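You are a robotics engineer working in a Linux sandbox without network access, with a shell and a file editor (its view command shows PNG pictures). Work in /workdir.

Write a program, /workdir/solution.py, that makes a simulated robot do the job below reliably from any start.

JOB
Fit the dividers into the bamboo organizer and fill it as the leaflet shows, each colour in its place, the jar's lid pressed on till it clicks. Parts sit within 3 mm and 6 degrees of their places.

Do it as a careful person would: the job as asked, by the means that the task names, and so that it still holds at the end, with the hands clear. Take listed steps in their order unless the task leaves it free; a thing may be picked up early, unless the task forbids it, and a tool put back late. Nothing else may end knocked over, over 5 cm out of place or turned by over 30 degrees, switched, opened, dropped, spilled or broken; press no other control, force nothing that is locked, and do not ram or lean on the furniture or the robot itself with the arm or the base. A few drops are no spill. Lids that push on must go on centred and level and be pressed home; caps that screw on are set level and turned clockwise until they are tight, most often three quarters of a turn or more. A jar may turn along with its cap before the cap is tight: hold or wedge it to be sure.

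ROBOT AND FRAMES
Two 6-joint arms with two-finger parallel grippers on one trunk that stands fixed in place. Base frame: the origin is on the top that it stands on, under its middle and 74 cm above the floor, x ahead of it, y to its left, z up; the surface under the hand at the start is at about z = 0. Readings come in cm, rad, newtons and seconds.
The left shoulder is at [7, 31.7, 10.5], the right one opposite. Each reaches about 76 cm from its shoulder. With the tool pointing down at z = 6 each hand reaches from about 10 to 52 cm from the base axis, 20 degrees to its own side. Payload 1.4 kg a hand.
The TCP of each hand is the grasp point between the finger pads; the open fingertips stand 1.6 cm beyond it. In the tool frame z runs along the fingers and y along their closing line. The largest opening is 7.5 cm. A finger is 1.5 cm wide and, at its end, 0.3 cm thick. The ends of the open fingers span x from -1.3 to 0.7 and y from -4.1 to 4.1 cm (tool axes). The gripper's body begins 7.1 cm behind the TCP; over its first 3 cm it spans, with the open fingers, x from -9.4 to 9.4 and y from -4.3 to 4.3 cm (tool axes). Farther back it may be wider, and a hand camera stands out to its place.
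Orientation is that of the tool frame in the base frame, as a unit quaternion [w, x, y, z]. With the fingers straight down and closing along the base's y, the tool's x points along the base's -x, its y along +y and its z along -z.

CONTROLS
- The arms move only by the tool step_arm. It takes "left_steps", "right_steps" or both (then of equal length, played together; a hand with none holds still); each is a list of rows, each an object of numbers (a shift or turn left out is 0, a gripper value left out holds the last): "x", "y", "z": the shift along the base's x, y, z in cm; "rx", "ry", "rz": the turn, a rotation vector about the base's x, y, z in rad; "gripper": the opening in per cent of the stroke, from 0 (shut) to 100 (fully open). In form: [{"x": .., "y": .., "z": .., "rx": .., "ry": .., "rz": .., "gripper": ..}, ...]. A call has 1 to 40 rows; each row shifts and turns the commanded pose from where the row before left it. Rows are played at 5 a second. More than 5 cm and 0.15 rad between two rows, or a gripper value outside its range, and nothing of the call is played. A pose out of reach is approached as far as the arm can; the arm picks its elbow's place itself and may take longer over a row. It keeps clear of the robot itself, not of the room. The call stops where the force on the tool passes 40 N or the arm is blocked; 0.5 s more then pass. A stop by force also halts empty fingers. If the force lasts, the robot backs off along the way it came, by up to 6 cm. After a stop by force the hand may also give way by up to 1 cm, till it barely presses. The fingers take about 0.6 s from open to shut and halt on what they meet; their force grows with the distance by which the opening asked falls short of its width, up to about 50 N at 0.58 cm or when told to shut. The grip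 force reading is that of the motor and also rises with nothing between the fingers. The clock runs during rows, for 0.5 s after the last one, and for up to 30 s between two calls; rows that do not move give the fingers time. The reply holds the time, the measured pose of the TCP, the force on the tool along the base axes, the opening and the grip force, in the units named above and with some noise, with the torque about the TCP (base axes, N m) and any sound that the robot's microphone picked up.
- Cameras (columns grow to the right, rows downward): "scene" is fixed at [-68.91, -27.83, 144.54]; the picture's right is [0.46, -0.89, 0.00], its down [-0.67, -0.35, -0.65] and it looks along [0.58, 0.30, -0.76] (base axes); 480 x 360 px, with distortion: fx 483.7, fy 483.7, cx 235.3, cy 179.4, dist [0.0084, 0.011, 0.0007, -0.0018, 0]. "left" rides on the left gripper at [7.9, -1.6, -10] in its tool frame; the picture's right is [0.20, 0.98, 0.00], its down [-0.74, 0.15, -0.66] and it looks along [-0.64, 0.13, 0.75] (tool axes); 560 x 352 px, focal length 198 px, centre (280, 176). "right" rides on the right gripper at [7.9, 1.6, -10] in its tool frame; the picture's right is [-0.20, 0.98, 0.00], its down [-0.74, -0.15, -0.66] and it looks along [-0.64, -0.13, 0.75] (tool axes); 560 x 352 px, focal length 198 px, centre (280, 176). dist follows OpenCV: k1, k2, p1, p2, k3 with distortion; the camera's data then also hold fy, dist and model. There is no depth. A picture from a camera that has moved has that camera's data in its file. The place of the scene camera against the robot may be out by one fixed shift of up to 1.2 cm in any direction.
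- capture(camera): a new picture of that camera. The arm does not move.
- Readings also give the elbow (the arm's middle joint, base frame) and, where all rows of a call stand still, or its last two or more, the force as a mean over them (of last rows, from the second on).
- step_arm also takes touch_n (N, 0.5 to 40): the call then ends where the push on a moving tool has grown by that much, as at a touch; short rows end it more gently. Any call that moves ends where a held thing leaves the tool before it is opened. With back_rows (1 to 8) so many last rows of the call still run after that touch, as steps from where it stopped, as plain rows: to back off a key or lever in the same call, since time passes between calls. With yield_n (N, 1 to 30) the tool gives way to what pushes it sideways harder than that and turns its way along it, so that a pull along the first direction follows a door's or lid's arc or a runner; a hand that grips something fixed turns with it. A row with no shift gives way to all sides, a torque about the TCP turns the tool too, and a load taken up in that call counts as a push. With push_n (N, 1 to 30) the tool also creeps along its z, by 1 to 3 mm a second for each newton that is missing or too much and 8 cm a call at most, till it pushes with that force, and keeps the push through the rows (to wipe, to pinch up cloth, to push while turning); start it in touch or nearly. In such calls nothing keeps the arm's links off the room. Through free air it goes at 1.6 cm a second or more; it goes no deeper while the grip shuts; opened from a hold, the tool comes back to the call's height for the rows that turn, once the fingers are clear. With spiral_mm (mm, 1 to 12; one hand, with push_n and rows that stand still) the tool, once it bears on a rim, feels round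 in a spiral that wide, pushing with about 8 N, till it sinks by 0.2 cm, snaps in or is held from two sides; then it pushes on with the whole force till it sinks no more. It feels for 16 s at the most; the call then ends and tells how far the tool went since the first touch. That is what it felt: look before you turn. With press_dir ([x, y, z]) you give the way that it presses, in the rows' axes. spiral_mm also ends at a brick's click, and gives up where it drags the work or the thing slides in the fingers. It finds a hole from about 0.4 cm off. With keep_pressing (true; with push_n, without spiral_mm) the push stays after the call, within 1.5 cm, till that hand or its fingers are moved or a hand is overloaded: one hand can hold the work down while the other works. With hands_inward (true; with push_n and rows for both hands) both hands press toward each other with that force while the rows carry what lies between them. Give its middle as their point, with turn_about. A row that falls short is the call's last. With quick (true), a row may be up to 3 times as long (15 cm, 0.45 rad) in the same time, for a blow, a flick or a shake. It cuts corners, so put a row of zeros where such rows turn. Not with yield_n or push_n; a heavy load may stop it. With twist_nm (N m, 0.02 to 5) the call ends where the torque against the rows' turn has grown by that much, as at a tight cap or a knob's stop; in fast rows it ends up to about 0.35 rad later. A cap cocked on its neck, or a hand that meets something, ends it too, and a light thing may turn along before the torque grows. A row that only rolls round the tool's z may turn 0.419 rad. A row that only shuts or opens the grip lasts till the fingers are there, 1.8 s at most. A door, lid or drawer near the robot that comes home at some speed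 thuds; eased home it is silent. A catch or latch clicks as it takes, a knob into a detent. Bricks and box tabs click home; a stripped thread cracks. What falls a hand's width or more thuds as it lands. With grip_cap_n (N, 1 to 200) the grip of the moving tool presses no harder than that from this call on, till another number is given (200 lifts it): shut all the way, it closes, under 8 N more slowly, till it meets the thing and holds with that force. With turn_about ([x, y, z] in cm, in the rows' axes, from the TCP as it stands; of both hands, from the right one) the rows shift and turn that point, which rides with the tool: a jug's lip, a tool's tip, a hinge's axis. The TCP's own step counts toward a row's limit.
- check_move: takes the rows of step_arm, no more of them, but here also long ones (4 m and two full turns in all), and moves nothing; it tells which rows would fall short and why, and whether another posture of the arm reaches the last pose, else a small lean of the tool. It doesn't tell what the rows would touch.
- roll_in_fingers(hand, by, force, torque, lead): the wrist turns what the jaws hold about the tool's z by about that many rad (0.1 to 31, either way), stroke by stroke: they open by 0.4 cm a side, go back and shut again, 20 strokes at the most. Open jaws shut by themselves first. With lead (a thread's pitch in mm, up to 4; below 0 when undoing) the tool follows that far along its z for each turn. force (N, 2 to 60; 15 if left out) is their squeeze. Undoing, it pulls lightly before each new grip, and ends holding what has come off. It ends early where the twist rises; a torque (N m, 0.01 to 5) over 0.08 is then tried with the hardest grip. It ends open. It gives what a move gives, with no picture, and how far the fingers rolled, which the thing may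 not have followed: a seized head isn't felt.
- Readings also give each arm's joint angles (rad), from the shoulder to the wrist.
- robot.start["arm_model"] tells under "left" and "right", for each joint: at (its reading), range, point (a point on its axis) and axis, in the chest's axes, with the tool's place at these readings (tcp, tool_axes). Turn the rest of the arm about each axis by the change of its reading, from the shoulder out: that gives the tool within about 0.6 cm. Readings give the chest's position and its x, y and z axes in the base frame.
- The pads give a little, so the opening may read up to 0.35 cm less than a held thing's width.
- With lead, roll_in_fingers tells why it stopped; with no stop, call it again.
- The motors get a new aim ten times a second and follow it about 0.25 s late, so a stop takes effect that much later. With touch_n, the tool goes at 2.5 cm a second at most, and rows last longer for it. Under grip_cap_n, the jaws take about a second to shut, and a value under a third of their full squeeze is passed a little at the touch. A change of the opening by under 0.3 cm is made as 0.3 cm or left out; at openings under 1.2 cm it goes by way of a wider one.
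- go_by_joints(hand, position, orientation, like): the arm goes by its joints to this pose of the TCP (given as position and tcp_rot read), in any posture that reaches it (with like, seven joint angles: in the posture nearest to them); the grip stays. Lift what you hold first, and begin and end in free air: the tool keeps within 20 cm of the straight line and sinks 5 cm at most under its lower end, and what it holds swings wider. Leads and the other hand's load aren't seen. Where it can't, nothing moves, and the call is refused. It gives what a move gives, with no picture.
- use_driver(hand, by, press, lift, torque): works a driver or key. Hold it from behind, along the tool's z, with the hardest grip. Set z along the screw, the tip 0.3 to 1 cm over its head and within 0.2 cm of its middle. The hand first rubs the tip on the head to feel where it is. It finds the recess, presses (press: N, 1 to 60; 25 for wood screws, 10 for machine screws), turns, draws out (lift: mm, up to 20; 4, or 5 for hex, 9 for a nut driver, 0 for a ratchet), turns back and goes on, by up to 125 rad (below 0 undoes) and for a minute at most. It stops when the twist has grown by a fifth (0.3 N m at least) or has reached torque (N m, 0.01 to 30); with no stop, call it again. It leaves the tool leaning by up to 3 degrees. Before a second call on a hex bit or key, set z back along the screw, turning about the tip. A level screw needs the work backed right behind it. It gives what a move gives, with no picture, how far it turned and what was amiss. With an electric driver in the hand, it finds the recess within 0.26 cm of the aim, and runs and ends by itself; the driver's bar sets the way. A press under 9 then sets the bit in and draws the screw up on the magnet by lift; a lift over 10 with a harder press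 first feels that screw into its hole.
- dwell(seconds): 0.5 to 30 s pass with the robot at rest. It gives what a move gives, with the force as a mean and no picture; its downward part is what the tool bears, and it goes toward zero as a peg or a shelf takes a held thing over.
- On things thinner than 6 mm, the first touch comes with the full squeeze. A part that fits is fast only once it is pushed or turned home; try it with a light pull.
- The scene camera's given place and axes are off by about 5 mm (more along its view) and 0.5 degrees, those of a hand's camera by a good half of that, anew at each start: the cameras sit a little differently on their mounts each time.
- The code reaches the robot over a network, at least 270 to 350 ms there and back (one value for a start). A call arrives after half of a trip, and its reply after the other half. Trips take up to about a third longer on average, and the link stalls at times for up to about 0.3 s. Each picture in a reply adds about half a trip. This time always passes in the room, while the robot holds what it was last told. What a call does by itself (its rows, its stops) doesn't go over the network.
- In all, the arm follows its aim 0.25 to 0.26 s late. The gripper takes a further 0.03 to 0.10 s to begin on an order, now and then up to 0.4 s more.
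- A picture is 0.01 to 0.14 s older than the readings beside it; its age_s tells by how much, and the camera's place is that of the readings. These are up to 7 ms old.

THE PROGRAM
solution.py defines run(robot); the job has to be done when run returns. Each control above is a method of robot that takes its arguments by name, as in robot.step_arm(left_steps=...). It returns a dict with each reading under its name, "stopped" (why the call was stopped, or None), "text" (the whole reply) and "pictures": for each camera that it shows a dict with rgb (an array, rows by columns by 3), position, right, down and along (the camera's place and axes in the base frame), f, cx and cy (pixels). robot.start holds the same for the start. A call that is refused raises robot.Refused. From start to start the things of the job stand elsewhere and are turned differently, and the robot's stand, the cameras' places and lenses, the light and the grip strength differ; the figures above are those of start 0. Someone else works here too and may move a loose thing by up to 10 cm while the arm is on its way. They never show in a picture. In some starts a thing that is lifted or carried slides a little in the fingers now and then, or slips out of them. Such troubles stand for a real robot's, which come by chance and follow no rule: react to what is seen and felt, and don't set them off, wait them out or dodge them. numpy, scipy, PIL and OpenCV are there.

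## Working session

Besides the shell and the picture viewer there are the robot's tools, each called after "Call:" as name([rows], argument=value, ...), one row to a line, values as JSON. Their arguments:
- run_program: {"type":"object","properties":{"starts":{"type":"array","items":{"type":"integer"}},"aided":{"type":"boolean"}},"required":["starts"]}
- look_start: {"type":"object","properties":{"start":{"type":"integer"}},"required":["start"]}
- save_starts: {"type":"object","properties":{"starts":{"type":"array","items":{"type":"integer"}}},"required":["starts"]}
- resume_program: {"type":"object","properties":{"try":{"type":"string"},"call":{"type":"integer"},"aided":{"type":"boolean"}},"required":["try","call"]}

Start 0 reads:
t: 0.0
left_position: [15.86, 53.92, 13.18]
left_tcp_rot: [-0.002, -0.003, 1.0, 0.004]
left_contact_force: [-0.1, 0.3, -0.5]
left_torque: [-0.03, 0.0, -0.04]
left_opening: 7.51
left_gripper_force: 0.1
left_joint angles: [-1.03, 0.023, 0.0, 1.777, 1.339, 1.578, -1.025]
left_elbow: [7.31, 32.21, 36.88]
right_position: [39.93, -29.71, 13.09]
right_tcp_rot: [0.004, 0.003, 1.0, 0.004]
right_contact_force: [-0.2, 0.4, -0.1]
right_torque: [0.03, 0.03, -0.01]
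right_opening: 7.51
right_gripper_force: 0.0
right_joint angles: [0.003, 0.431, 0.0, 1.272, 1.429, 1.562, 0.009]
right_elbow: [19.01, -30.01, 34.51]
chest position: [0.01, 0.01, 10.51]
chest axes: [[1.0, 0.0, 0.0], [0.0, 1.0, 0.0], [0.0, 0.0, 1.0]]
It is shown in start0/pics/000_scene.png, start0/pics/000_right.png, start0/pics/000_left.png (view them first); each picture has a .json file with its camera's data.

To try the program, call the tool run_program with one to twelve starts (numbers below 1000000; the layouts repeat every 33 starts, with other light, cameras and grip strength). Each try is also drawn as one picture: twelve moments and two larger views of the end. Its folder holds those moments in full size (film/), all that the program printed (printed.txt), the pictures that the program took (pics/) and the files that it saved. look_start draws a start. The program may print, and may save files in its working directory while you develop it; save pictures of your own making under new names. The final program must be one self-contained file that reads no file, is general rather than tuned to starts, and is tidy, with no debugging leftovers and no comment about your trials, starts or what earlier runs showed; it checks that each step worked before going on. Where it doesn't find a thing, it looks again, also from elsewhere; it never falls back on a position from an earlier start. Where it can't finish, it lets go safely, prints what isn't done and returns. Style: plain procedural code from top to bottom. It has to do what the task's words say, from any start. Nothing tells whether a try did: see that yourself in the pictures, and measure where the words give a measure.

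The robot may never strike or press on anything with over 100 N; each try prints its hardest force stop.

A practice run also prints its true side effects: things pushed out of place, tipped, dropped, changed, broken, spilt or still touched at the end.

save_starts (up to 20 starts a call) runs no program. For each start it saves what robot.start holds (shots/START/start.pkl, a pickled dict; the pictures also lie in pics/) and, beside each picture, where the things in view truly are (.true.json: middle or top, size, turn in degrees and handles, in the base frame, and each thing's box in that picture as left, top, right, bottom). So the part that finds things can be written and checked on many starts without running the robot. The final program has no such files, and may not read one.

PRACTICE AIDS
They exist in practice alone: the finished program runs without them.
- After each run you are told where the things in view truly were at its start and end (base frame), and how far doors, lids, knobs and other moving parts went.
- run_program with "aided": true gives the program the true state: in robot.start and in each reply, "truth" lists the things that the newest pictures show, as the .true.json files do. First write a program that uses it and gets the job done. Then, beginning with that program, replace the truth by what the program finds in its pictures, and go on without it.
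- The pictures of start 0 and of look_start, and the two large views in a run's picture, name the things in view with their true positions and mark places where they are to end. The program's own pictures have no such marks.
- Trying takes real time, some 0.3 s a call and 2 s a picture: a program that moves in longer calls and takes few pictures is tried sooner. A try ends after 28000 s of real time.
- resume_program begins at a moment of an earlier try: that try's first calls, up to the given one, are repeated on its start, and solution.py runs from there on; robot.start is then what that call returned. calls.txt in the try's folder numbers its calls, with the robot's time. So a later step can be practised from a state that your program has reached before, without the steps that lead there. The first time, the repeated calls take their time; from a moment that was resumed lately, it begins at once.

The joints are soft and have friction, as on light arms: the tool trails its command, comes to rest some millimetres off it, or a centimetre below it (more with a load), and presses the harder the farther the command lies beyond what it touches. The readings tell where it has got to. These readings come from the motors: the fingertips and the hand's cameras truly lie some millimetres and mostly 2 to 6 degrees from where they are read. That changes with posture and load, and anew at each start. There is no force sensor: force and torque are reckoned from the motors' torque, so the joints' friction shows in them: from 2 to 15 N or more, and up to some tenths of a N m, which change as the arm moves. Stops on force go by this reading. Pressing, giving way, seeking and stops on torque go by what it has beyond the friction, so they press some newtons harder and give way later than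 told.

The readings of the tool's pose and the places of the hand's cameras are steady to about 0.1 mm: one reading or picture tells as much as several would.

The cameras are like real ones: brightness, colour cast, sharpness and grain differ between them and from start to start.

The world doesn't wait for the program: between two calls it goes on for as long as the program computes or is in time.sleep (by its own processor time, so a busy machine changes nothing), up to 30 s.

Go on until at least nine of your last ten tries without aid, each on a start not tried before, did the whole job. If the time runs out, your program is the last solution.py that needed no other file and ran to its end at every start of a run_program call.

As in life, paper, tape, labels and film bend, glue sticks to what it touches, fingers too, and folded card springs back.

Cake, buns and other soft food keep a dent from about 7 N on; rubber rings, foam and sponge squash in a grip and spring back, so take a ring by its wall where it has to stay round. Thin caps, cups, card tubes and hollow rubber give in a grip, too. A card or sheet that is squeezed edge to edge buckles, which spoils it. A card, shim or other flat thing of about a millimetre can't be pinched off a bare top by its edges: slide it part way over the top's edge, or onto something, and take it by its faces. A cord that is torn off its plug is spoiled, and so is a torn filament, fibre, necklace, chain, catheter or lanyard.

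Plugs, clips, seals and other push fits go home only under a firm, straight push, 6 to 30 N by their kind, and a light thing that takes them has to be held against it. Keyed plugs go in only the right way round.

```bash
cd /workdir; ls -laR . | head -50; cat start0/pics/*.json; nproc; free -g; python3 -c "import cv2, scipy, numpy; print(cv2.__version__, scipy.__version__, numpy.__version__)"; pip list 2>/dev/null
```

```text
.:
total 16
drwxr-xr-x  4 agent agent 4096 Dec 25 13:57 .
drwxr-xr-x 22 root  root  4096 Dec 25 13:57 ..
drwxr-xr-x  2 agent agent 4096 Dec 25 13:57 pics
drwxr-xr-x  3 agent agent 4096 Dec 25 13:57 start0

./pics:
total 8
drwxr-xr-x 2 agent agent 4096 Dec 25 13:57 .
drwxr-xr-x 4 agent agent 4096 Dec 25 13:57 ..

./start0:
total 12
drwxr-xr-x 3 agent agent 4096 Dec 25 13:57 .
drwxr-xr-x 4 agent agent 4096 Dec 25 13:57 ..
drwxr-xr-x 2 agent agent 4096 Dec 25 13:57 pics

./start0/pics:
total 820
drwxr-xr-x 2 agent agent   4096 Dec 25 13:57 .
drwxr-xr-x 3 agent agent   4096 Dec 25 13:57 ..
-rw-r--r-- 1 agent agent    194 Jan  1  1970 000_left.json
-rw-r--r-- 1 agent agent 280776 Jan  1  1970 000_left.png
-rw-r--r-- 1 agent agent    194 Jan  1  1970 000_right.json
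-rw-r--r-- 1 agent agent 285854 Jan  1  1970 000_right.png
-rw-r--r-- 1 agent agent    273 Jan  1  1970 000_scene.json
-rw-r--r-- 1 agent agent 246605 Jan  1  1970 000_scene.png
{"position": [8.13, 52.17, 23.16], "right": [-0.2078, 0.9781, 0.0081], "down": [0.7412, 0.1521, 0.6539], "along": [0.6384, 0.1418, -0.7565], "f": 197.5, "cx": 280.0, "cy": 176.0, "age_s": 0.108}{"position": [32.02, -28.13, 23.0], "right": [0.207, 0.9783, 0.0111], "down": [0.7332, -0.1626, 0.6603], "along": [0.6477, -0.1286, -0.751], "f": 197.5, "cx": 280.0, "cy": 176.0, "age_s": 0.125}{"position": [-68.91, -27.83, 144.54], "right": [0.462, -0.8869, 0.0], "down": [-0.6738, -0.351, -0.6502], "along": [0.5766, 0.3004, -0.7598], "f": 483.7, "cx": 235.3, "cy": 179.4, "fy": 483.7, "dist": [0.0084, 0.011, 0.0007, -0.0018, 0], "model": "radial", "age_s": 0.112}2
               total        used        free      shared  buff/cache   available
Mem:               3           0           3           0           0           3
Swap:              0           0           0
4.12.0 1.16.1 2.3.5
```

View /workdir/start0/pics/000_scene.png

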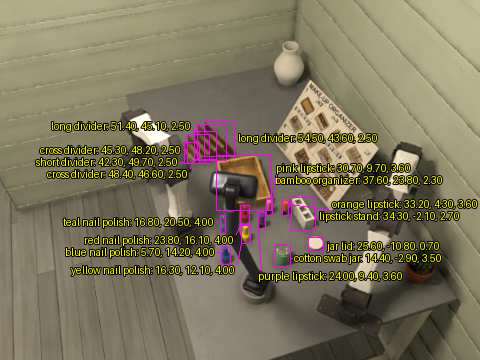

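View /workdir/start0/pics/000_right.png

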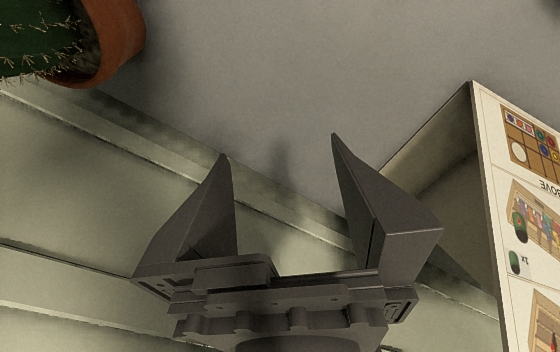

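View /workdir/start0/pics/000_left.png

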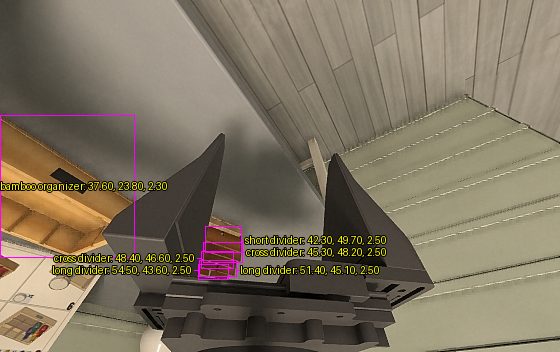

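Call:
save_starts(starts=[0,1,2,3,4,5,6,7,8,9,10,11,12,13,14,15,16,17,18,19])

```text
shots/0: start.pkl, pics/000_scene.true.json, pics/000_right.true.json, pics/000_left.true.json
shots/1: start.pkl, pics/000_scene.true.json, pics/000_right.true.json, pics/000_left.true.json
shots/2: start.pkl, pics/000_scene.true.json, pics/000_right.true.json, pics/000_left.true.json
shots/3: start.pkl, pics/000_scene.true.json, pics/000_right.true.json, pics/000_left.true.json
shots/4: start.pkl, pics/000_scene.true.json, pics/000_right.true.json, pics/000_left.true.json
shots/5: start.pkl, pics/000_scene.true.json, pics/000_right.true.json, pics/000_left.true.json
shots/6: start.pkl, pics/000_scene.true.json, pics/000_right.true.json, pics/000_left.true.json
shots/7: start.pkl, pics/000_scene.true.json, pics/000_right.true.json, pics/000_left.true.json
shots/8: start.pkl, pics/000_scene.true.json, pics/000_right.true.json, pics/000_left.true.json
shots/9: start.pkl, pics/000_scene.true.json, pics/000_right.true.json, pics/000_left.true.json
shots/10: start.pkl, pics/000_scene.true.json, pics/000_right.true.json, pics/000_left.true.json
shots/11: start.pkl, pics/000_scene.true.json, pics/000_right.true.json, pics/000_left.true.json
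shots/12: start.pkl, pics/000_scene.true.json, pics/000_right.true.json, pics/000_left.true.json
shots/13: start.pkl, pics/000_scene.true.json, pics/000_right.true.json, pics/000_left.true.json
shots/14: start.pkl, pics/000_scene.true.json, pics/000_right.true.json, pics/000_left.true.json
shots/15: start.pkl, pics/000_scene.true.json, pics/000_right.true.json, pics/000_left.true.json
shots/16: start.pkl, pics/000_scene.true.json, pics/000_right.true.json, pics/000_left.true.json
shots/17: start.pkl, pics/000_scene.true.json, pics/000_right.true.json, pics/000_left.true.json
shots/18: start.pkl, pics/000_scene.true.json, pics/000_right.true.json, pics/000_left.true.json
shots/19: start.pkl, pics/000_scene.true.json, pics/000_right.true.json, pics/000_left.true.json
```

Call:
look_start(start=1)

```text
t: 0.0
left_position: [19.41, 62.36, 10.61]
left_tcp_rot: [-0.004, -0.002, 1.0, 0.004]
left_contact_force: [-0.5, 0.1, 0.3]
left_torque: [0.0, -0.02, 0.0]
left_opening: 7.51
left_gripper_force: 0.0
left_joint angles: [-1.063, 0.375, 0.0, 1.454, 1.311, 1.581, -1.059]
left_elbow: [11.7, 40.21, 35.11]
right_position: [39.92, -29.78, 13.12]
right_tcp_rot: [0.004, 0.003, 1.0, 0.003]
right_contact_force: [-0.3, -0.4, -0.5]
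right_torque: [-0.01, 0.0, -0.01]
right_opening: 7.51
right_gripper_force: 0.0
right_joint angles: [0.003, 0.431, 0.0, 1.272, 1.429, 1.566, 0.01]
right_elbow: [19.01, -29.99, 34.51]
chest position: [-0.0, -0.01, 10.49]
chest axes: [[1.0, 0.0, 0.0], [0.0, 1.0, 0.0], [0.0, 0.0, 1.0]]
pictures: runs/002_start1/pics/000_scene.png, runs/002_start1/pics/000_right.png, runs/002_start1/pics/000_left.png
```

```bash
cd /workdir; ls -R shots/0 runs; cat shots/0/pics/000_scene.true.json; echo; python3 -c "
import pickle
d=pickle.load(open('shots/0/start.pkl','rb'))
for k,v in d.items():
    if k=='pictures':
        for c,p in v.items(): print(c,{a:(b if a!='rgb' else b.shape) for a,b in p.items()})
    else: print(k,':',v)
"
```

```text
runs:
002_start1

runs/002_start1:
pics

runs/002_start1/pics:
000_left.json
000_left.png
000_right.json
000_right.png
000_scene.json
000_scene.png

shots/0:
pics
start.pkl

shots/0/pics:
000_left.json
000_left.png
000_left.true.json
000_right.json
000_right.png
000_right.true.json
000_scene.json
000_scene.png
000_scene.true.json
{"time_s": 0.0, "things": [{"name": "bamboo organizer", "centre": [37.6, 23.8, 2.3], "size": [22.0, 16.4, 4.6], "yaw": -140.0, "tilt": 0, "foot_top_z": [0.0, 4.6], "box": [216, 155, 271, 210]}, {"name": "long divider", "centre": [54.5, 43.6, 2.5], "size": [20.6, 0.4, 4.0], "yaw": -116.0, "tilt": 0, "foot_top_z": [0.5, 4.5], "box": [204, 121, 234, 156]}, {"name": "long divider", "centre": [51.4, 45.1, 2.5], "size": [20.6, 0.4, 4.0], "yaw": -116.0, "tilt": 0, "foot_top_z": [0.5, 4.5], "box": [197, 124, 226, 160]}, {"name": "cross divider", "centre": [48.4, 46.6, 2.5], "size": [15.0, 0.4, 4.0], "yaw": -116.0, "tilt": 0, "foot_top_z": [0.5, 4.5], "box": [194, 131, 216, 159]}, {"name": "cross divider", "centre": [45.3, 48.2,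 2.5], "size": [15.0, 0.4, 4.0], "yaw": -116.0, "tilt": 0, "foot_top_z": [0.5, 4.5], "box": [187, 134, 209, 163]}, {"name": "short divider", "centre": [42.3, 49.7, 2.5], "size": [10.2, 0.4, 4.0], "yaw": -116.0, "tilt": 0, "foot_top_z": [0.5, 4.5], "box": [184, 142, 199, 163]}, {"name": "red nail polish", "centre": [23.8, 16.1, 4.0], "size": [3.3, 3.3, 8.0], "yaw": -125.0, "tilt": 0, "foot_top_z": [0.0, 8.0], "box": [240, 205, 249, 224]}, {"name": "teal nail polish", "centre": [16.8, 20.5, 4.0], "size": [3.3, 3.3, 8.0], "yaw": -149.0, "tilt": 0, "foot_top_z": [0.0, 8.0], "box": [220, 215, 225, 233]}, {"name": "yellow nail polish", "centre": [16.3, 12.1, 4.0], "size": [3.3, 3.3, 8.0], "yaw": -99.0, "tilt": 0, "foot_top_z": [0.0, 8.0], "box": [241, 225, 250, 243]}, {"name": "blue nail polish", "centre": [5.7, 14.2, 4.0], "size": [3.3, 3.3, 8.0], "yaw": -109.0, "tilt": 0, "foot_top_z": [0.0, 8.0], "box": [221, 246, 230, 264]}, {"name": "lipstick stand", "centre": [34.3, -2.1, 2.7], "size": [10.8, 3.6, 5.4], "yaw": -130.0, "tilt": 0, "foot_top_z": [0.0, 5.4], "box": [291, 197, 315, 230]}, {"name": "pink lipstick", "centre": [30.7, 9.7, 3.6], "size": [2.0, 2.0, 7.2], "yaw": -105.0, "tilt": 0, "foot_top_z": [0.0, 7.2], "box": [266, 199, 272, 215]}, {"name": "orange lipstick", "centre": [33.2, 4.3, 3.6], "size": [2.0, 2.0, 7.2], "yaw": -163.0, "tilt": 0, "foot_top_z": [0.0, 7.2], "box": [282, 200, 288, 215]}, {"name": "purple lipstick", "centre": [24.0, 9.4, 3.6], "size": [2.0, 2.0, 7.2], "yaw": -108.0, "tilt": 0, "foot_top_z": [0.0, 7.2], "box": [258, 212, 265, 228]}, {"name": "cotton swab jar", "centre": [14.4, -2.9, 3.5], "size": [5.0, 5.0, 7.0], "yaw": -101.0, "tilt": 0, "foot_top_z": [0.0, 7.0], "box": [275, 244, 290, 266]}, {"name": "jar lid", "centre": [25.6, -10.8, 0.7],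 "size": [5.2, 5.2, 1.4], "yaw": -157.0, "tilt": 0, "foot_top_z": [0.0, 1.4], "box": [308, 237, 323, 251]}]}
stopped : None
text : t: 0.0
left_position: [15.86, 53.92, 13.18]
left_tcp_rot: [-0.002, -0.003, 1.0, 0.004]
left_contact_force: [-0.1, 0.3, -0.5]
left_torque: [-0.03, 0.0, -0.04]
left_opening: 7.51
left_gripper_force: 0.1
left_joint angles: [-1.03, 0.023, 0.0, 1.777, 1.339, 1.578, -1.025]
left_elbow: [7.31, 32.21, 36.88]
right_position: [39.93, -29.71, 13.09]
right_tcp_rot: [0.004, 0.003, 1.0, 0.004]
right_contact_force: [-0.2, 0.4, -0.1]
right_torque: [0.03, 0.03, -0.01]
right_opening: 7.51
right_gripper_force: 0.0
right_joint angles: [0.003, 0.431, 0.0, 1.272, 1.429, 1.562, 0.009]
right_elbow: [19.01, -30.01, 34.51]
chest position: [0.01, 0.01, 10.51]
chest axes: [[1.0, 0.0, 0.0], [0.0, 1.0, 0.0], [0.0, 0.0, 1.0]]
t : 0.0
left_position : [15.86, 53.92, 13.18]
left_tcp_rot : [-0.002, -0.003, 1.0, 0.004]
left_contact_force : [-0.1, 0.3, -0.5]
left_torque : [-0.03, 0.0, -0.04]
left_opening : 7.51
left_gripper_force : 0.1
left_joint angles : [-1.03, 0.023, 0.0, 1.777, 1.339, 1.578, -1.025]
left_elbow : [7.31, 32.21, 36.88]
right_position : [39.93, -29.71, 13.09]
right_tcp_rot : [0.004, 0.003, 1.0, 0.004]
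right_contact_force : [-0.2, 0.4, -0.1]
right_torque : [0.03, 0.03, -0.01]
right_opening : 7.51
right_gripper_force : 0.0
right_joint angles : [0.003, 0.431, 0.0, 1.272, 1.429, 1.562, 0.009]
right_elbow : [19.01, -30.01, 34.51]
chest position : [0.01, 0.01, 10.51]
chest axes : [[1.0, 0.0, 0.0], [0.0, 1.0, 0.0], [0.0, 0.0, 1.0]]
scene {'position': array([-68.91, -27.83, 144.54]), 'right': array([ 0.462 , -0.8869,  0.    ]), 'down': array([-0.6738, -0.351 , -0.6502]), 'along': array([ 0.5766,  0.3004, -0.7598]), 'f': 483.7, 'cx': 235.3, 'cy': 179.4, 'fy': 483.7, 'dist': array([ 0.0084,  0.011 ,  0.0007, -0.0018,  0.    ]), 'model': 'radial', 'age_s': 0.112, 'rgb': (360, 480, 3)}
right {'position': array([ 32.02, -28.13,  23.  ]), 'right': array([0.207 , 0.9783, 0.0111]), 'down': array([ 0.7332, -0.1626,  0.6603]), 'along': array([ 0.6477, -0.1286, -0.751 ]), 'f': 197.5, 'cx': 280.0, 'cy': 176.0, 'age_s': 0.125, 'rgb': (352, 560, 3)}
left {'position': array([ 8.13, 52.17, 23.16]), 'right': array([-0.2078,  0.9781,  0.0081]), 'down': array([0.7412, 0.1521, 0.6539]), 'along': array([ 0.6384,  0.1418, -0.7565]), 'f': 197.5, 'cx': 280.0, 'cy': 176.0, 'age_s': 0.108, 'rgb': (352, 560, 3)}
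arm_model : {'left': {'at': [-1.0294, 0.02199, 0.0, 1.77692, 1.33919, 1.57778, -1.02486], 'range': [[-2.58309, 3.01942], [-1.53589, 2.05949], [0.0, 0.0], [0.03491, 3.05433], [-1.53589, 1.53589], [0.03491, 3.10669], [-2.05949, 2.05949]], 'point': [[6.0, 30.0, -4.09], [7.03, 31.71, 0.0], [7.03, 31.71, 0.0], [7.33, 32.21, 26.4], [20.33, 53.83, 26.7], [22.37, 57.23, 19.31], [20.32, 53.87, 15.77]], 'axis': [[0.0, 0.0, -1.0], [-0.857, 0.5153, 0.0], [0.0, 0.0, 0.0], [-0.857, 0.5153, 0.0], [-0.857, 0.5153, 0.0], [0.5153, 0.857, 0.0034], [0.0042, -0.0064, 1.0]], 'slides': [False, False, False, False, False, False, False], 'tcp': [15.87, 53.94, 2.69], 'tool_axes': [[-1.0, -0.0046, 0.0042], [-0.0046, 1.0, 0.0065], [-0.0042, 0.0064, -1.0]]}, 'right': {'at': [0.00314, 0.43145, 0.0, 1.27287, 1.42908, 1.56172, 0.00803], 'range': [[-2.58309, 3.01942], [-1.53589, 2.05949], [0.0, 0.0], [0.03491, 3.05433], [-1.53589, 1.53589], [0.03491, 3.10669], [-2.05949, 2.05949]], 'point': [[6.0, -30.0, -4.09], [8.0, -29.99, 0.0], [8.0, -29.99, 0.0], [19.04, -29.96, 23.98], [44.12, -29.87, 26.67], [48.13, -29.86, 19.3], [44.21, -29.84, 15.74]], 'axis': [[0.0, 0.0, 1.0], [-0.0032, 1.0, 0.0], [0.0, 0.0, 0.0], [-0.0032, 1.0, 0.0], [-0.0032, 1.0, 0.0], [-1.0, -0.0032, -0.0082], [0.0081, 0.0092, -0.9999]], 'slides': [False, False, False, False, False, False, False], 'tcp': [39.92, -29.7, 2.61], 'tool_axes': [[-1.0, 0.0048, -0.0081], [0.0047, 0.9999, 0.0092], [0.0081, 0.0092, -0.9999]]}}
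```

Call:
save_starts(starts=[20,21,22,23,24,25,26,27,28,29,30,31,32])

```text
shots/20: start.pkl, pics/000_scene.true.json, pics/000_right.true.json, pics/000_left.true.json
shots/21: start.pkl, pics/000_scene.true.json, pics/000_right.true.json, pics/000_left.true.json
shots/22: start.pkl, pics/000_scene.true.json, pics/000_right.true.json, pics/000_left.true.json
shots/23: start.pkl, pics/000_scene.true.json, pics/000_right.true.json, pics/000_left.true.json
shots/24: start.pkl, pics/000_scene.true.json, pics/000_right.true.json, pics/000_left.true.json
shots/25: start.pkl, pics/000_scene.true.json, pics/000_right.true.json, pics/000_left.true.json
shots/26: start.pkl, pics/000_scene.true.json, pics/000_right.true.json, pics/000_left.true.json
shots/27: start.pkl, pics/000_scene.true.json, pics/000_right.true.json, pics/000_left.true.json
shots/28: start.pkl, pics/000_scene.true.json, pics/000_right.true.json, pics/000_left.true.json
shots/29: start.pkl, pics/000_scene.true.json, pics/000_right.true.json, pics/000_left.true.json
shots/30: start.pkl, pics/000_scene.true.json, pics/000_right.true.json, pics/000_left.true.json
shots/31: start.pkl, pics/000_scene.true.json, pics/000_right.true.json, pics/000_left.true.json
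shots/32: start.pkl, pics/000_scene.true.json, pics/000_right.true.json, pics/000_left.true.json
```

```bash
cd /workdir; mkdir -p tools v; cat > tools/mont.py <<'E'
import pickle, numpy as np, cv2, sys, json
def sheet(ims, cols):
    h=max(i.shape[0] for i in ims); w=max(i.shape[1] for i in ims)
    rows=(len(ims)+cols-1)//cols
    S=np.zeros((rows*h,cols*w,3),np.uint8)
    for k,i in enumerate(ims):
        S[(k//cols)*h:(k//cols)*h+i.shape[0],(k%cols)*w:(k%cols)*w+i.shape[1]]=i
    return S
E
python3 -c "
import sys; sys.path.insert(0,'tools')
from mont import *
for b in range(3):
    ims=[]
    for s in range(b*12,min(33,b*12+12)):
        d=pickle.load(open(f'shots/{s}/start.pkl','rb'))
        im=d['pictures']['scene']['rgb'][:,:,::-1].copy()
        cv2.putText(im,str(s),(5,20),0,0.7,(0,255,255),2)
        ims.append(im)
    cv2.imwrite(f'v/scenes{b}.png',sheet(ims,4))
d=pickle.load(open(f'shots/0/start.pkl','rb'))
im=d['pictures']['scene']['rgb'][:,:,::-1]
cv2.imwrite('v/s0.png',cv2.resize(im[40:320,120:460],None,fx=4,fy=4,interpolation=cv2.INTER_CUBIC))
"
python3 - <<'E'
import json,pickle
for s in range(33):
    t=json.load(open(f'/workdir/shots/{s}/pics/000_scene.true.json'))['things']
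    d=pickle.load(open(f'/workdir/shots/{s}/start.pkl','rb'))
    print(s,'L',d['left_position'],'R',d['right_position'],'cam',d['pictures']['scene']['position'])
    print('   ','; '.join(f"{x['name'].replace(' nail polish','NP').replace(' divider','D').replace('lipstick','LS')} {x['centre'][0]:.0f},{x['centre'][1]:.0f},{x['yaw']:.0f}" for x in t))
E
```

```text
0 L [15.86, 53.92, 13.18] R [39.93, -29.71, 13.09] cam [-68.91 -27.83 144.54]
    bamboo organizer 38,24,-140; longD 54,44,-116; longD 51,45,-116; crossD 48,47,-116; crossD 45,48,-116; shortD 42,50,-116; redNP 24,16,-125; tealNP 17,20,-149; yellowNP 16,12,-99; blueNP 6,14,-109; LS stand 34,-2,-130; pink LS 31,10,-105; orange LS 33,4,-163; purple LS 24,9,-108; cotton swab jar 14,-3,-101; jar lid 26,-11,-157
1 L [19.41, 62.36, 10.61] R [39.92, -29.78, 13.12] cam [-17.68 -18.28  86.07]
    bamboo organizer 42,20,-139; longD 63,34,-142; longD 61,36,-142; crossD 59,39,-142; crossD 57,42,-142; shortD 55,44,-142; redNP 29,26,-131; tealNP 16,26,-149; yellowNP 24,15,-133; blueNP 10,13,-122; LS stand 30,4,-127; pink LS 24,24,-144; orange LS 24,7,-145; purple LS 21,1,-165; cotton swab jar 13,-4,-142; jar lid 20,-8,-127
2 L [39.99, 29.76, 11.2] R [30.7, -29.75, 13.07] cam [115.65  36.27  65.47]
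    bamboo organizer 50,7,-171; longD 75,6,-157; longD 74,9,-157; crossD 72,12,-157; crossD 71,15,-157; shortD 70,18,-157; redNP 45,22,173; tealNP 32,15,151; yellowNP 18,17,-179; blueNP 10,14,-180; LS stand 29,-6,-170; pink LS 32,1,-171; orange LS 42,-5,180; purple LS 26,0,-175; cotton swab jar 15,3,172; jar lid 14,-8,-170
3 L [39.8, 29.69, 13.18] R [39.86, -29.82, 13.08] cam [111.66  35.46  75.63]
    bamboo organizer 49,4,175; longD 75,9,158; longD 76,12,158; crossD 78,15,158; crossD 79,18,158; shortD 80,21,158; redNP 39,21,166; tealNP 30,14,172; yellowNP 21,14,153; blueNP 19,9,-179; LS stand 30,-2,160; pink LS 34,4,173; orange LS 26,9,-178; purple LS 20,2,-179; cotton swab jar 14,2,-169; jar lid 22,-13,-179
4 L [40.02, 29.74, 11.37] R [39.71, -29.91, 13.21] cam [90.35 37.2  87.52]
    bamboo organizer 46,9,173; longD 74,-2,175; longD 74,2,175; crossD 74,5,175; crossD 74,8,175; shortD 75,12,175; redNP 35,27,178; blueNP 13,16,-178; LS stand 26,3,-176; pink LS 29,19,-158; orange LS 24,14,167; purple LS 25,10,179; cotton swab jar 8,9,-158; jar lid 23,-8,-164; leaflet 55,-19,172; divider rack 74,5,175
5 L [39.66, 29.76, 13.23] R [38.87, -21.96, 13.09] cam [103.67  31.69  86.26]
    bamboo organizer 49,5,166; longD 74,-1,156; longD 75,2,156; crossD 77,5,156; crossD 78,8,156; shortD 80,11,156; redNP 32,9,-175; tealNP 31,16,169; yellowNP 34,24,159; blueNP 16,15,-145; LS stand 28,-5,153; pink LS 34,3,148; orange LS 28,10,173; purple LS 22,12,155; cotton swab jar 17,3,165; jar lid 15,-7,-171
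6 L [15.83, 53.97, 13.47] R [39.88, -29.8, 13.1] cam [63.04 78.12 95.54]
    bamboo organizer 44,21,-140; longD 65,35,-146; longD 63,38,-146; crossD 61,41,-146; crossD 59,44,-146; shortD 57,46,-146; redNP 22,30,-173; tealNP 21,17,-158; yellowNP 8,14,-100; blueNP 4,10,-141; LS stand 28,4,-140; pink LS 30,14,-135; orange LS 38,5,-131; purple LS 25,9,-125; cotton swab jar 15,-2,-146; jar lid 18,8,-128
7 L [15.84, 53.9, 12.37] R [39.92, -29.73, 13.1] cam [55.09 76.63 94.15]
    bamboo organizer 37,25,-144; longD 60,42,-140; longD 57,45,-140; crossD 55,48,-140; crossD 53,50,-140; shortD 51,53,-140; redNP 19,20,-110; tealNP 20,12,-154; yellowNP 15,6,-155; blueNP 12,-7,-107; LS stand 34,1,-138; pink LS 30,11,-143; orange LS 16,15,-140; purple LS 19,1,-113; cotton swab jar 27,3,-127; jar lid 24,-7,-116
8 L [39.8, 29.73, 13.48] R [37.96, -40.89, 13.1] cam [-34.5   19.95  65.26]
    bamboo organizer 50,4,-164; longD 75,-7,174; longD 76,-4,174; crossD 76,-0,174; crossD 76,3,174; shortD 77,7,174; redNP 39,22,172; tealNP 33,17,155; yellowNP 26,-1,-179; blueNP 21,19,175; LS stand 30,-8,165; pink LS 33,11,-173; orange LS 29,3,-180; purple LS 26,13,156; cotton swab jar 11,4,-177; jar lid 19,-10,178
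9 L [15.97, 53.81, 13.62] R [39.9, -29.74, 13.13] cam [58.19 85.13 89.15]
    bamboo organizer 39,24,-139; longD 61,37,-114; longD 58,39,-114; crossD 55,40,-114; crossD 52,42,-114; shortD 49,43,-114; redNP 24,29,-125; tealNP 18,18,-123; yellowNP 6,15,-135; blueNP 16,10,-118; LS stand 30,5,-154; pink LS 23,13,-125; orange LS 25,9,-133; purple LS 14,15,-152; cotton swab jar 16,-3,-158; jar lid 35,-11,-101
10 L [39.96, 29.71, 10.87] R [39.88, -29.78, 13.1] cam [109.82  43.91  73.61]
    bamboo organizer 52,4,174; longD 76,7,180; longD 76,10,180; crossD 76,14,180; crossD 76,17,180; shortD 76,20,180; redNP 33,18,-166; tealNP 30,9,156; LS stand 31,-1,-172; pink LS 33,-7,-174; orange LS 36,11,-170; purple LS 24,12,-160; cotton swab jar 16,3,168; jar lid 21,-11,-147; leaflet 61,-16,174; divider rack 76,14,180
11 L [15.83, 53.91, 13.21] R [39.89, -29.79, 13.09] cam [46.76 90.55 86.11]
    bamboo organizer 40,23,-150; longD 54,42,-162; longD 53,45,-162; crossD 52,49,-162; crossD 51,52,-162; shortD 50,55,-162; redNP 25,29,-106; tealNP 12,20,-124; yellowNP 19,14,-120; blueNP 10,9,-108; LS stand 30,2,-142; pink LS 26,13,-119; orange LS 22,9,-134; purple LS 27,6,-139; cotton swab jar 15,-2,-134; jar lid 36,-4,-111
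12 L [15.82, 54.0, 13.23] R [39.78, -29.74, 13.11] cam [53.79 93.17 88.24]
    bamboo organizer 39,27,-138; longD 64,41,-138; longD 62,43,-138; crossD 59,46,-138; crossD 57,48,-138; shortD 55,51,-138; redNP 18,25,-110; tealNP 23,20,-131; yellowNP 13,22,-137; blueNP 11,4,-100; LS stand 29,4,-137; pink LS 28,14,-138; orange LS 20,12,-123; purple LS 21,5,-148; cotton swab jar 18,-2,-132; jar lid 24,-10,-142
13 L [39.62, 29.71, 13.21] R [39.89, -29.8, 13.1] cam [-79.87  -9.26  51.51]
    bamboo organizer 38,25,-145; longD 72,32,-101; longD 68,33,-101; crossD 65,34,-101; crossD 62,34,-101; shortD 58,35,-101; tealNP 16,21,-124; yellowNP 9,10,-147; blueNP 17,9,-152; LS stand 29,4,-130; pink LS 29,11,-137; orange LS 35,2,-123; purple LS 12,15,-100; cotton swab jar 13,-3,-120; jar lid 23,-10,-129; cactus 29,-45,-135
14 L [39.93, 29.73, 11.81] R [30.73, -29.73, 13.05] cam [-91.66 135.18 120.54]
    bamboo organizer 46,4,175; longD 77,-3,-164; longD 76,0,-164; crossD 75,4,-164; crossD 74,7,-164; redNP 32,26,-171; tealNP 30,17,179; LS stand 26,-1,-172; pink LS 42,18,172; orange LS 36,20,159; purple LS 24,13,-142; cotton swab jar 10,9,-176; jar lid 17,10,168; leaflet 44,-20,173; cactus -11,-32,-180
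15 L [15.8, 53.92, 13.24] R [39.84, -29.77, 13.08] cam [-18.59  10.69  95.05]
    bamboo organizer 38,28,-141; longD 64,42,-102; longD 61,42,-102; crossD 58,43,-102; crossD 54,44,-102; shortD 51,44,-102; redNP 25,17,-126; tealNP 18,28,-170; yellowNP 13,15,-152; blueNP 19,11,-122; LS stand 33,3,-137; pink LS 22,21,-129; orange LS 28,6,-132; purple LS 19,2,-121; cotton swab jar 12,-3,-128; jar lid 22,-4,-140
16 L [39.93, 29.7, 12.3] R [39.71, -29.9, 13.17] cam [109.56  37.28  71.37]
    bamboo organizer 51,6,176; longD 77,1,-170; longD 76,4,-170; crossD 76,7,-170; crossD 75,11,-170; shortD 74,14,-170; redNP 38,19,143; tealNP 30,20,162; yellowNP 24,13,179; blueNP 14,11,-179; LS stand 30,-2,175; pink LS 36,6,156; orange LS 36,12,168; purple LS 20,4,157; cotton swab jar 13,2,164; jar lid 21,-16,-159
17 L [15.87, 53.96, 13.24] R [39.94, -29.74, 13.11] cam [-112.44   42.65  102.47]
    bamboo organizer 40,24,-120; longD 65,41,-142; longD 63,43,-142; crossD 61,46,-142; crossD 58,49,-142; shortD 56,51,-142; redNP 20,25,-114; tealNP 14,20,-151; yellowNP 15,10,-161; blueNP 1,9,-123; LS stand 30,5,-120; pink LS 26,13,-142; orange LS 19,13,-114; purple LS 23,9,-136; cotton swab jar 16,0,-132; jar lid 30,-9,-152
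18 L [18.71, 62.59, 12.22] R [39.92, -29.71, 12.34] cam [43.66 93.82 85.61]
    bamboo organizer 40,21,-134; longD 56,48,-121; longD 53,50,-121; crossD 50,52,-121; crossD 48,53,-121; shortD 45,55,-121; redNP 21,24,-159; tealNP 17,14,-135; yellowNP 8,17,-148; blueNP 10,2,-150; LS stand 35,1,-133; pink LS 34,8,-109; orange LS 22,12,-159; purple LS 23,18,-129; cotton swab jar 13,-4,-159; jar lid 22,-6,-141
19 L [39.96, 29.73, 10.96] R [37.88, -40.85, 13.11] cam [111.44  44.46  77.44]
    bamboo organizer 50,1,-178; longD 76,4,151; longD 77,7,151; crossD 79,10,151; crossD 80,13,151; shortD 82,16,151; redNP 41,19,143; tealNP 28,13,-155; blueNP 11,11,180; LS stand 32,-3,-179; pink LS 36,12,167; orange LS 30,3,-159; purple LS 20,14,-156; cotton swab jar 18,2,180; jar lid 26,-9,167; leaflet 54,-22,-171
20 L [16.54, 53.74, 13.21] R [39.91, -29.71, 13.11] cam [-22.01  23.39  94.01]
    bamboo organizer 44,20,-138; longD 66,40,-127; longD 63,42,-127; crossD 60,44,-127; crossD 58,46,-127; shortD 55,48,-127; redNP 23,22,-112; tealNP 12,20,-132; yellowNP 15,25,-107; blueNP 17,15,-160; LS stand 32,4,-151; pink LS 31,12,-161; orange LS 25,9,-126; purple LS 20,-1,-117; cotton swab jar 15,-4,-135; jar lid 23,-10,-163
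21 L [15.88, 53.95, 13.62] R [39.91, -29.75, 13.13] cam [-49.04  24.34 119.78]
    bamboo organizer 39,27,-132; longD 59,43,-157; longD 58,46,-157; crossD 56,49,-157; crossD 55,52,-157; shortD 54,55,-157; redNP 23,17,-127; tealNP 15,17,-134; yellowNP 10,12,-137; blueNP 3,12,-111; LS stand 36,0,-96; pink LS 29,14,-116; orange LS 19,12,-141; purple LS 26,8,-124; cotton swab jar 14,-6,-149; jar lid 30,-10,-127
22 L [39.63, 29.75, 13.2] R [30.02, -24.21, 13.05] cam [-22.55  16.86  86.97]
    bamboo organizer 51,7,171; longD 78,4,-166; longD 78,7,-166; crossD 77,10,-166; crossD 76,14,-166; shortD 75,17,-166; redNP 38,23,-173; tealNP 30,19,-163; yellowNP 19,19,-156; blueNP 12,17,169; LS stand 31,-2,-160; pink LS 47,-8,-144; orange LS 28,13,-167; purple LS 19,10,-145; cotton swab jar 14,3,177; jar lid 17,-14,178
23 L [15.87, 53.97, 12.42] R [40.02, -29.77, 10.99] cam [53.27 89.64 84.89]
    bamboo organizer 38,25,-150; longD 57,40,-158; longD 56,44,-158; crossD 54,47,-158; crossD 53,50,-158; shortD 52,53,-158; redNP 17,22,-112; tealNP 23,16,-160; yellowNP 12,24,-130; blueNP 10,4,-135; LS stand 31,3,-104; pink LS 44,11,-118; orange LS 21,10,-155; purple LS 14,8,-146; cotton swab jar 15,-4,-146; jar lid 28,-12,-149
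24 L [15.85, 53.96, 13.67] R [39.84, -29.76, 13.12] cam [-9.55 -8.39 96.07]
    bamboo organizer 41,22,-117; longD 63,36,-135; longD 61,39,-135; crossD 58,41,-135; crossD 56,44,-135; shortD 54,46,-135; redNP 22,32,-95; tealNP 16,22,-159; yellowNP 19,15,-156; blueNP 10,6,-119; LS stand 29,4,-145; pink LS 28,12,-128; orange LS 23,10,-157; purple LS 12,12,-110; cotton swab jar 16,-0,-115; jar lid 31,-9,-106
25 L [15.83, 53.96, 13.21] R [39.93, -29.73, 13.11] cam [56.66 78.38 98.86]
    bamboo organizer 41,22,-152; longD 57,47,-128; longD 55,49,-128; crossD 52,52,-128; crossD 49,54,-128; shortD 47,56,-128; redNP 23,32,-102; tealNP 15,26,-128; yellowNP 18,20,-142; blueNP 15,9,-149; LS stand 30,2,-127; pink LS 26,13,-135; orange LS 22,10,-135; purple LS 22,5,-134; cotton swab jar 15,-0,-121; jar lid 28,-10,-157
26 L [15.87, 53.91, 13.2] R [39.89, -29.73, 13.09] cam [-17.25   4.64  95.57]
    bamboo organizer 39,27,-136; longD 63,41,-135; longD 61,44,-135; crossD 58,46,-135; crossD 56,48,-135; shortD 53,51,-135; redNP 23,31,-110; tealNP 19,24,-129; yellowNP 8,16,-126; blueNP 12,8,-172; LS stand 30,4,-149; pink LS 21,19,-146; orange LS 26,17,-165; purple LS 22,9,-117; cotton swab jar 18,-1,-138; jar lid 33,-4,-122
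27 L [15.8, 53.89, 12.75] R [39.92, -29.73, 12.16] cam [54.48 85.23 99.59]
    bamboo organizer 42,24,-141; longD 67,44,-112; longD 63,45,-112; crossD 60,46,-112; crossD 57,47,-112; shortD 54,49,-112; redNP 23,33,-167; tealNP 16,24,-113; yellowNP 17,-2,-125; blueNP 7,17,-118; LS stand 30,7,-126; pink LS 25,19,-111; orange LS 23,9,-145; purple LS 11,12,-111; cotton swab jar 32,-3,-129; jar lid 25,-8,-108
28 L [15.83, 53.94, 13.34] R [39.94, -29.74, 13.43] cam [49.04 86.12 87.48]
    bamboo organizer 38,23,-135; longD 64,33,-139; longD 62,35,-139; crossD 59,38,-139; crossD 57,41,-139; shortD 55,43,-139; redNP 19,24,-160; tealNP 12,22,-127; yellowNP 14,15,-145; blueNP 10,8,-171; LS stand 33,2,-149; pink LS 26,15,-100; orange LS 23,10,-141; purple LS 22,6,-101; cotton swab jar 14,-3,-149; jar lid 26,-8,-106
29 L [15.82, 53.91, 13.21] R [39.9, -29.75, 13.11] cam [32.73 88.71 88.74]
    bamboo organizer 38,24,-127; longD 57,43,-112; longD 54,45,-112; crossD 51,46,-112; crossD 48,47,-112; shortD 45,48,-112; redNP 20,18,-151; tealNP 14,20,-125; yellowNP 7,13,-159; blueNP 10,5,-148; LS stand 28,5,-128; pink LS 28,11,-135; orange LS 23,14,-119; purple LS 38,6,-158; cotton swab jar 32,-2,-133; jar lid 30,-12,-161
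30 L [16.14, 53.84, 13.2] R [39.93, -29.78, 13.1] cam [ 48.94 105.08  65.31]
    bamboo organizer 37,25,-133; longD 59,36,-154; longD 58,39,-154; crossD 56,42,-154; crossD 55,46,-154; shortD 53,48,-154; redNP 24,17,-161; tealNP 15,19,-114; yellowNP 12,9,-148; blueNP 4,8,-157; LS stand 34,5,-140; pink LS 29,9,-116; orange LS 26,6,-148; purple LS 27,13,-155; cotton swab jar 16,-1,-121; jar lid 34,-9,-171
31 L [15.84, 53.9, 12.52] R [39.87, -29.75, 13.11] cam [-17.53  19.32  96.81]
    bamboo organizer 41,24,-135; longD 64,37,-139; longD 61,40,-139; crossD 59,42,-139; crossD 57,45,-139; shortD 55,48,-139; redNP 26,28,-161; tealNP 16,23,-122; yellowNP 13,16,-113; blueNP 9,1,-141; LS stand 32,4,-140; pink LS 23,17,-146; orange LS 31,12,-112; purple LS 15,6,-126; cotton swab jar 15,-2,-134; jar lid 23,8,-155
32 L [15.85, 53.97, 13.24] R [39.9, -29.73, 13.09] cam [-20.58  20.87  95.72]
    bamboo organizer 40,23,-129; longD 67,38,-103; longD 64,39,-103; crossD 60,40,-103; crossD 57,40,-103; shortD 54,41,-103; redNP 23,28,-108; tealNP 17,20,-163; yellowNP 9,15,-148; blueNP 4,9,-142; LS stand 37,1,-124; pink LS 23,14,-105; orange LS 28,8,-141; purple LS 15,8,-145; cotton swab jar 13,-5,-155; jar lid 20,2,-135
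```

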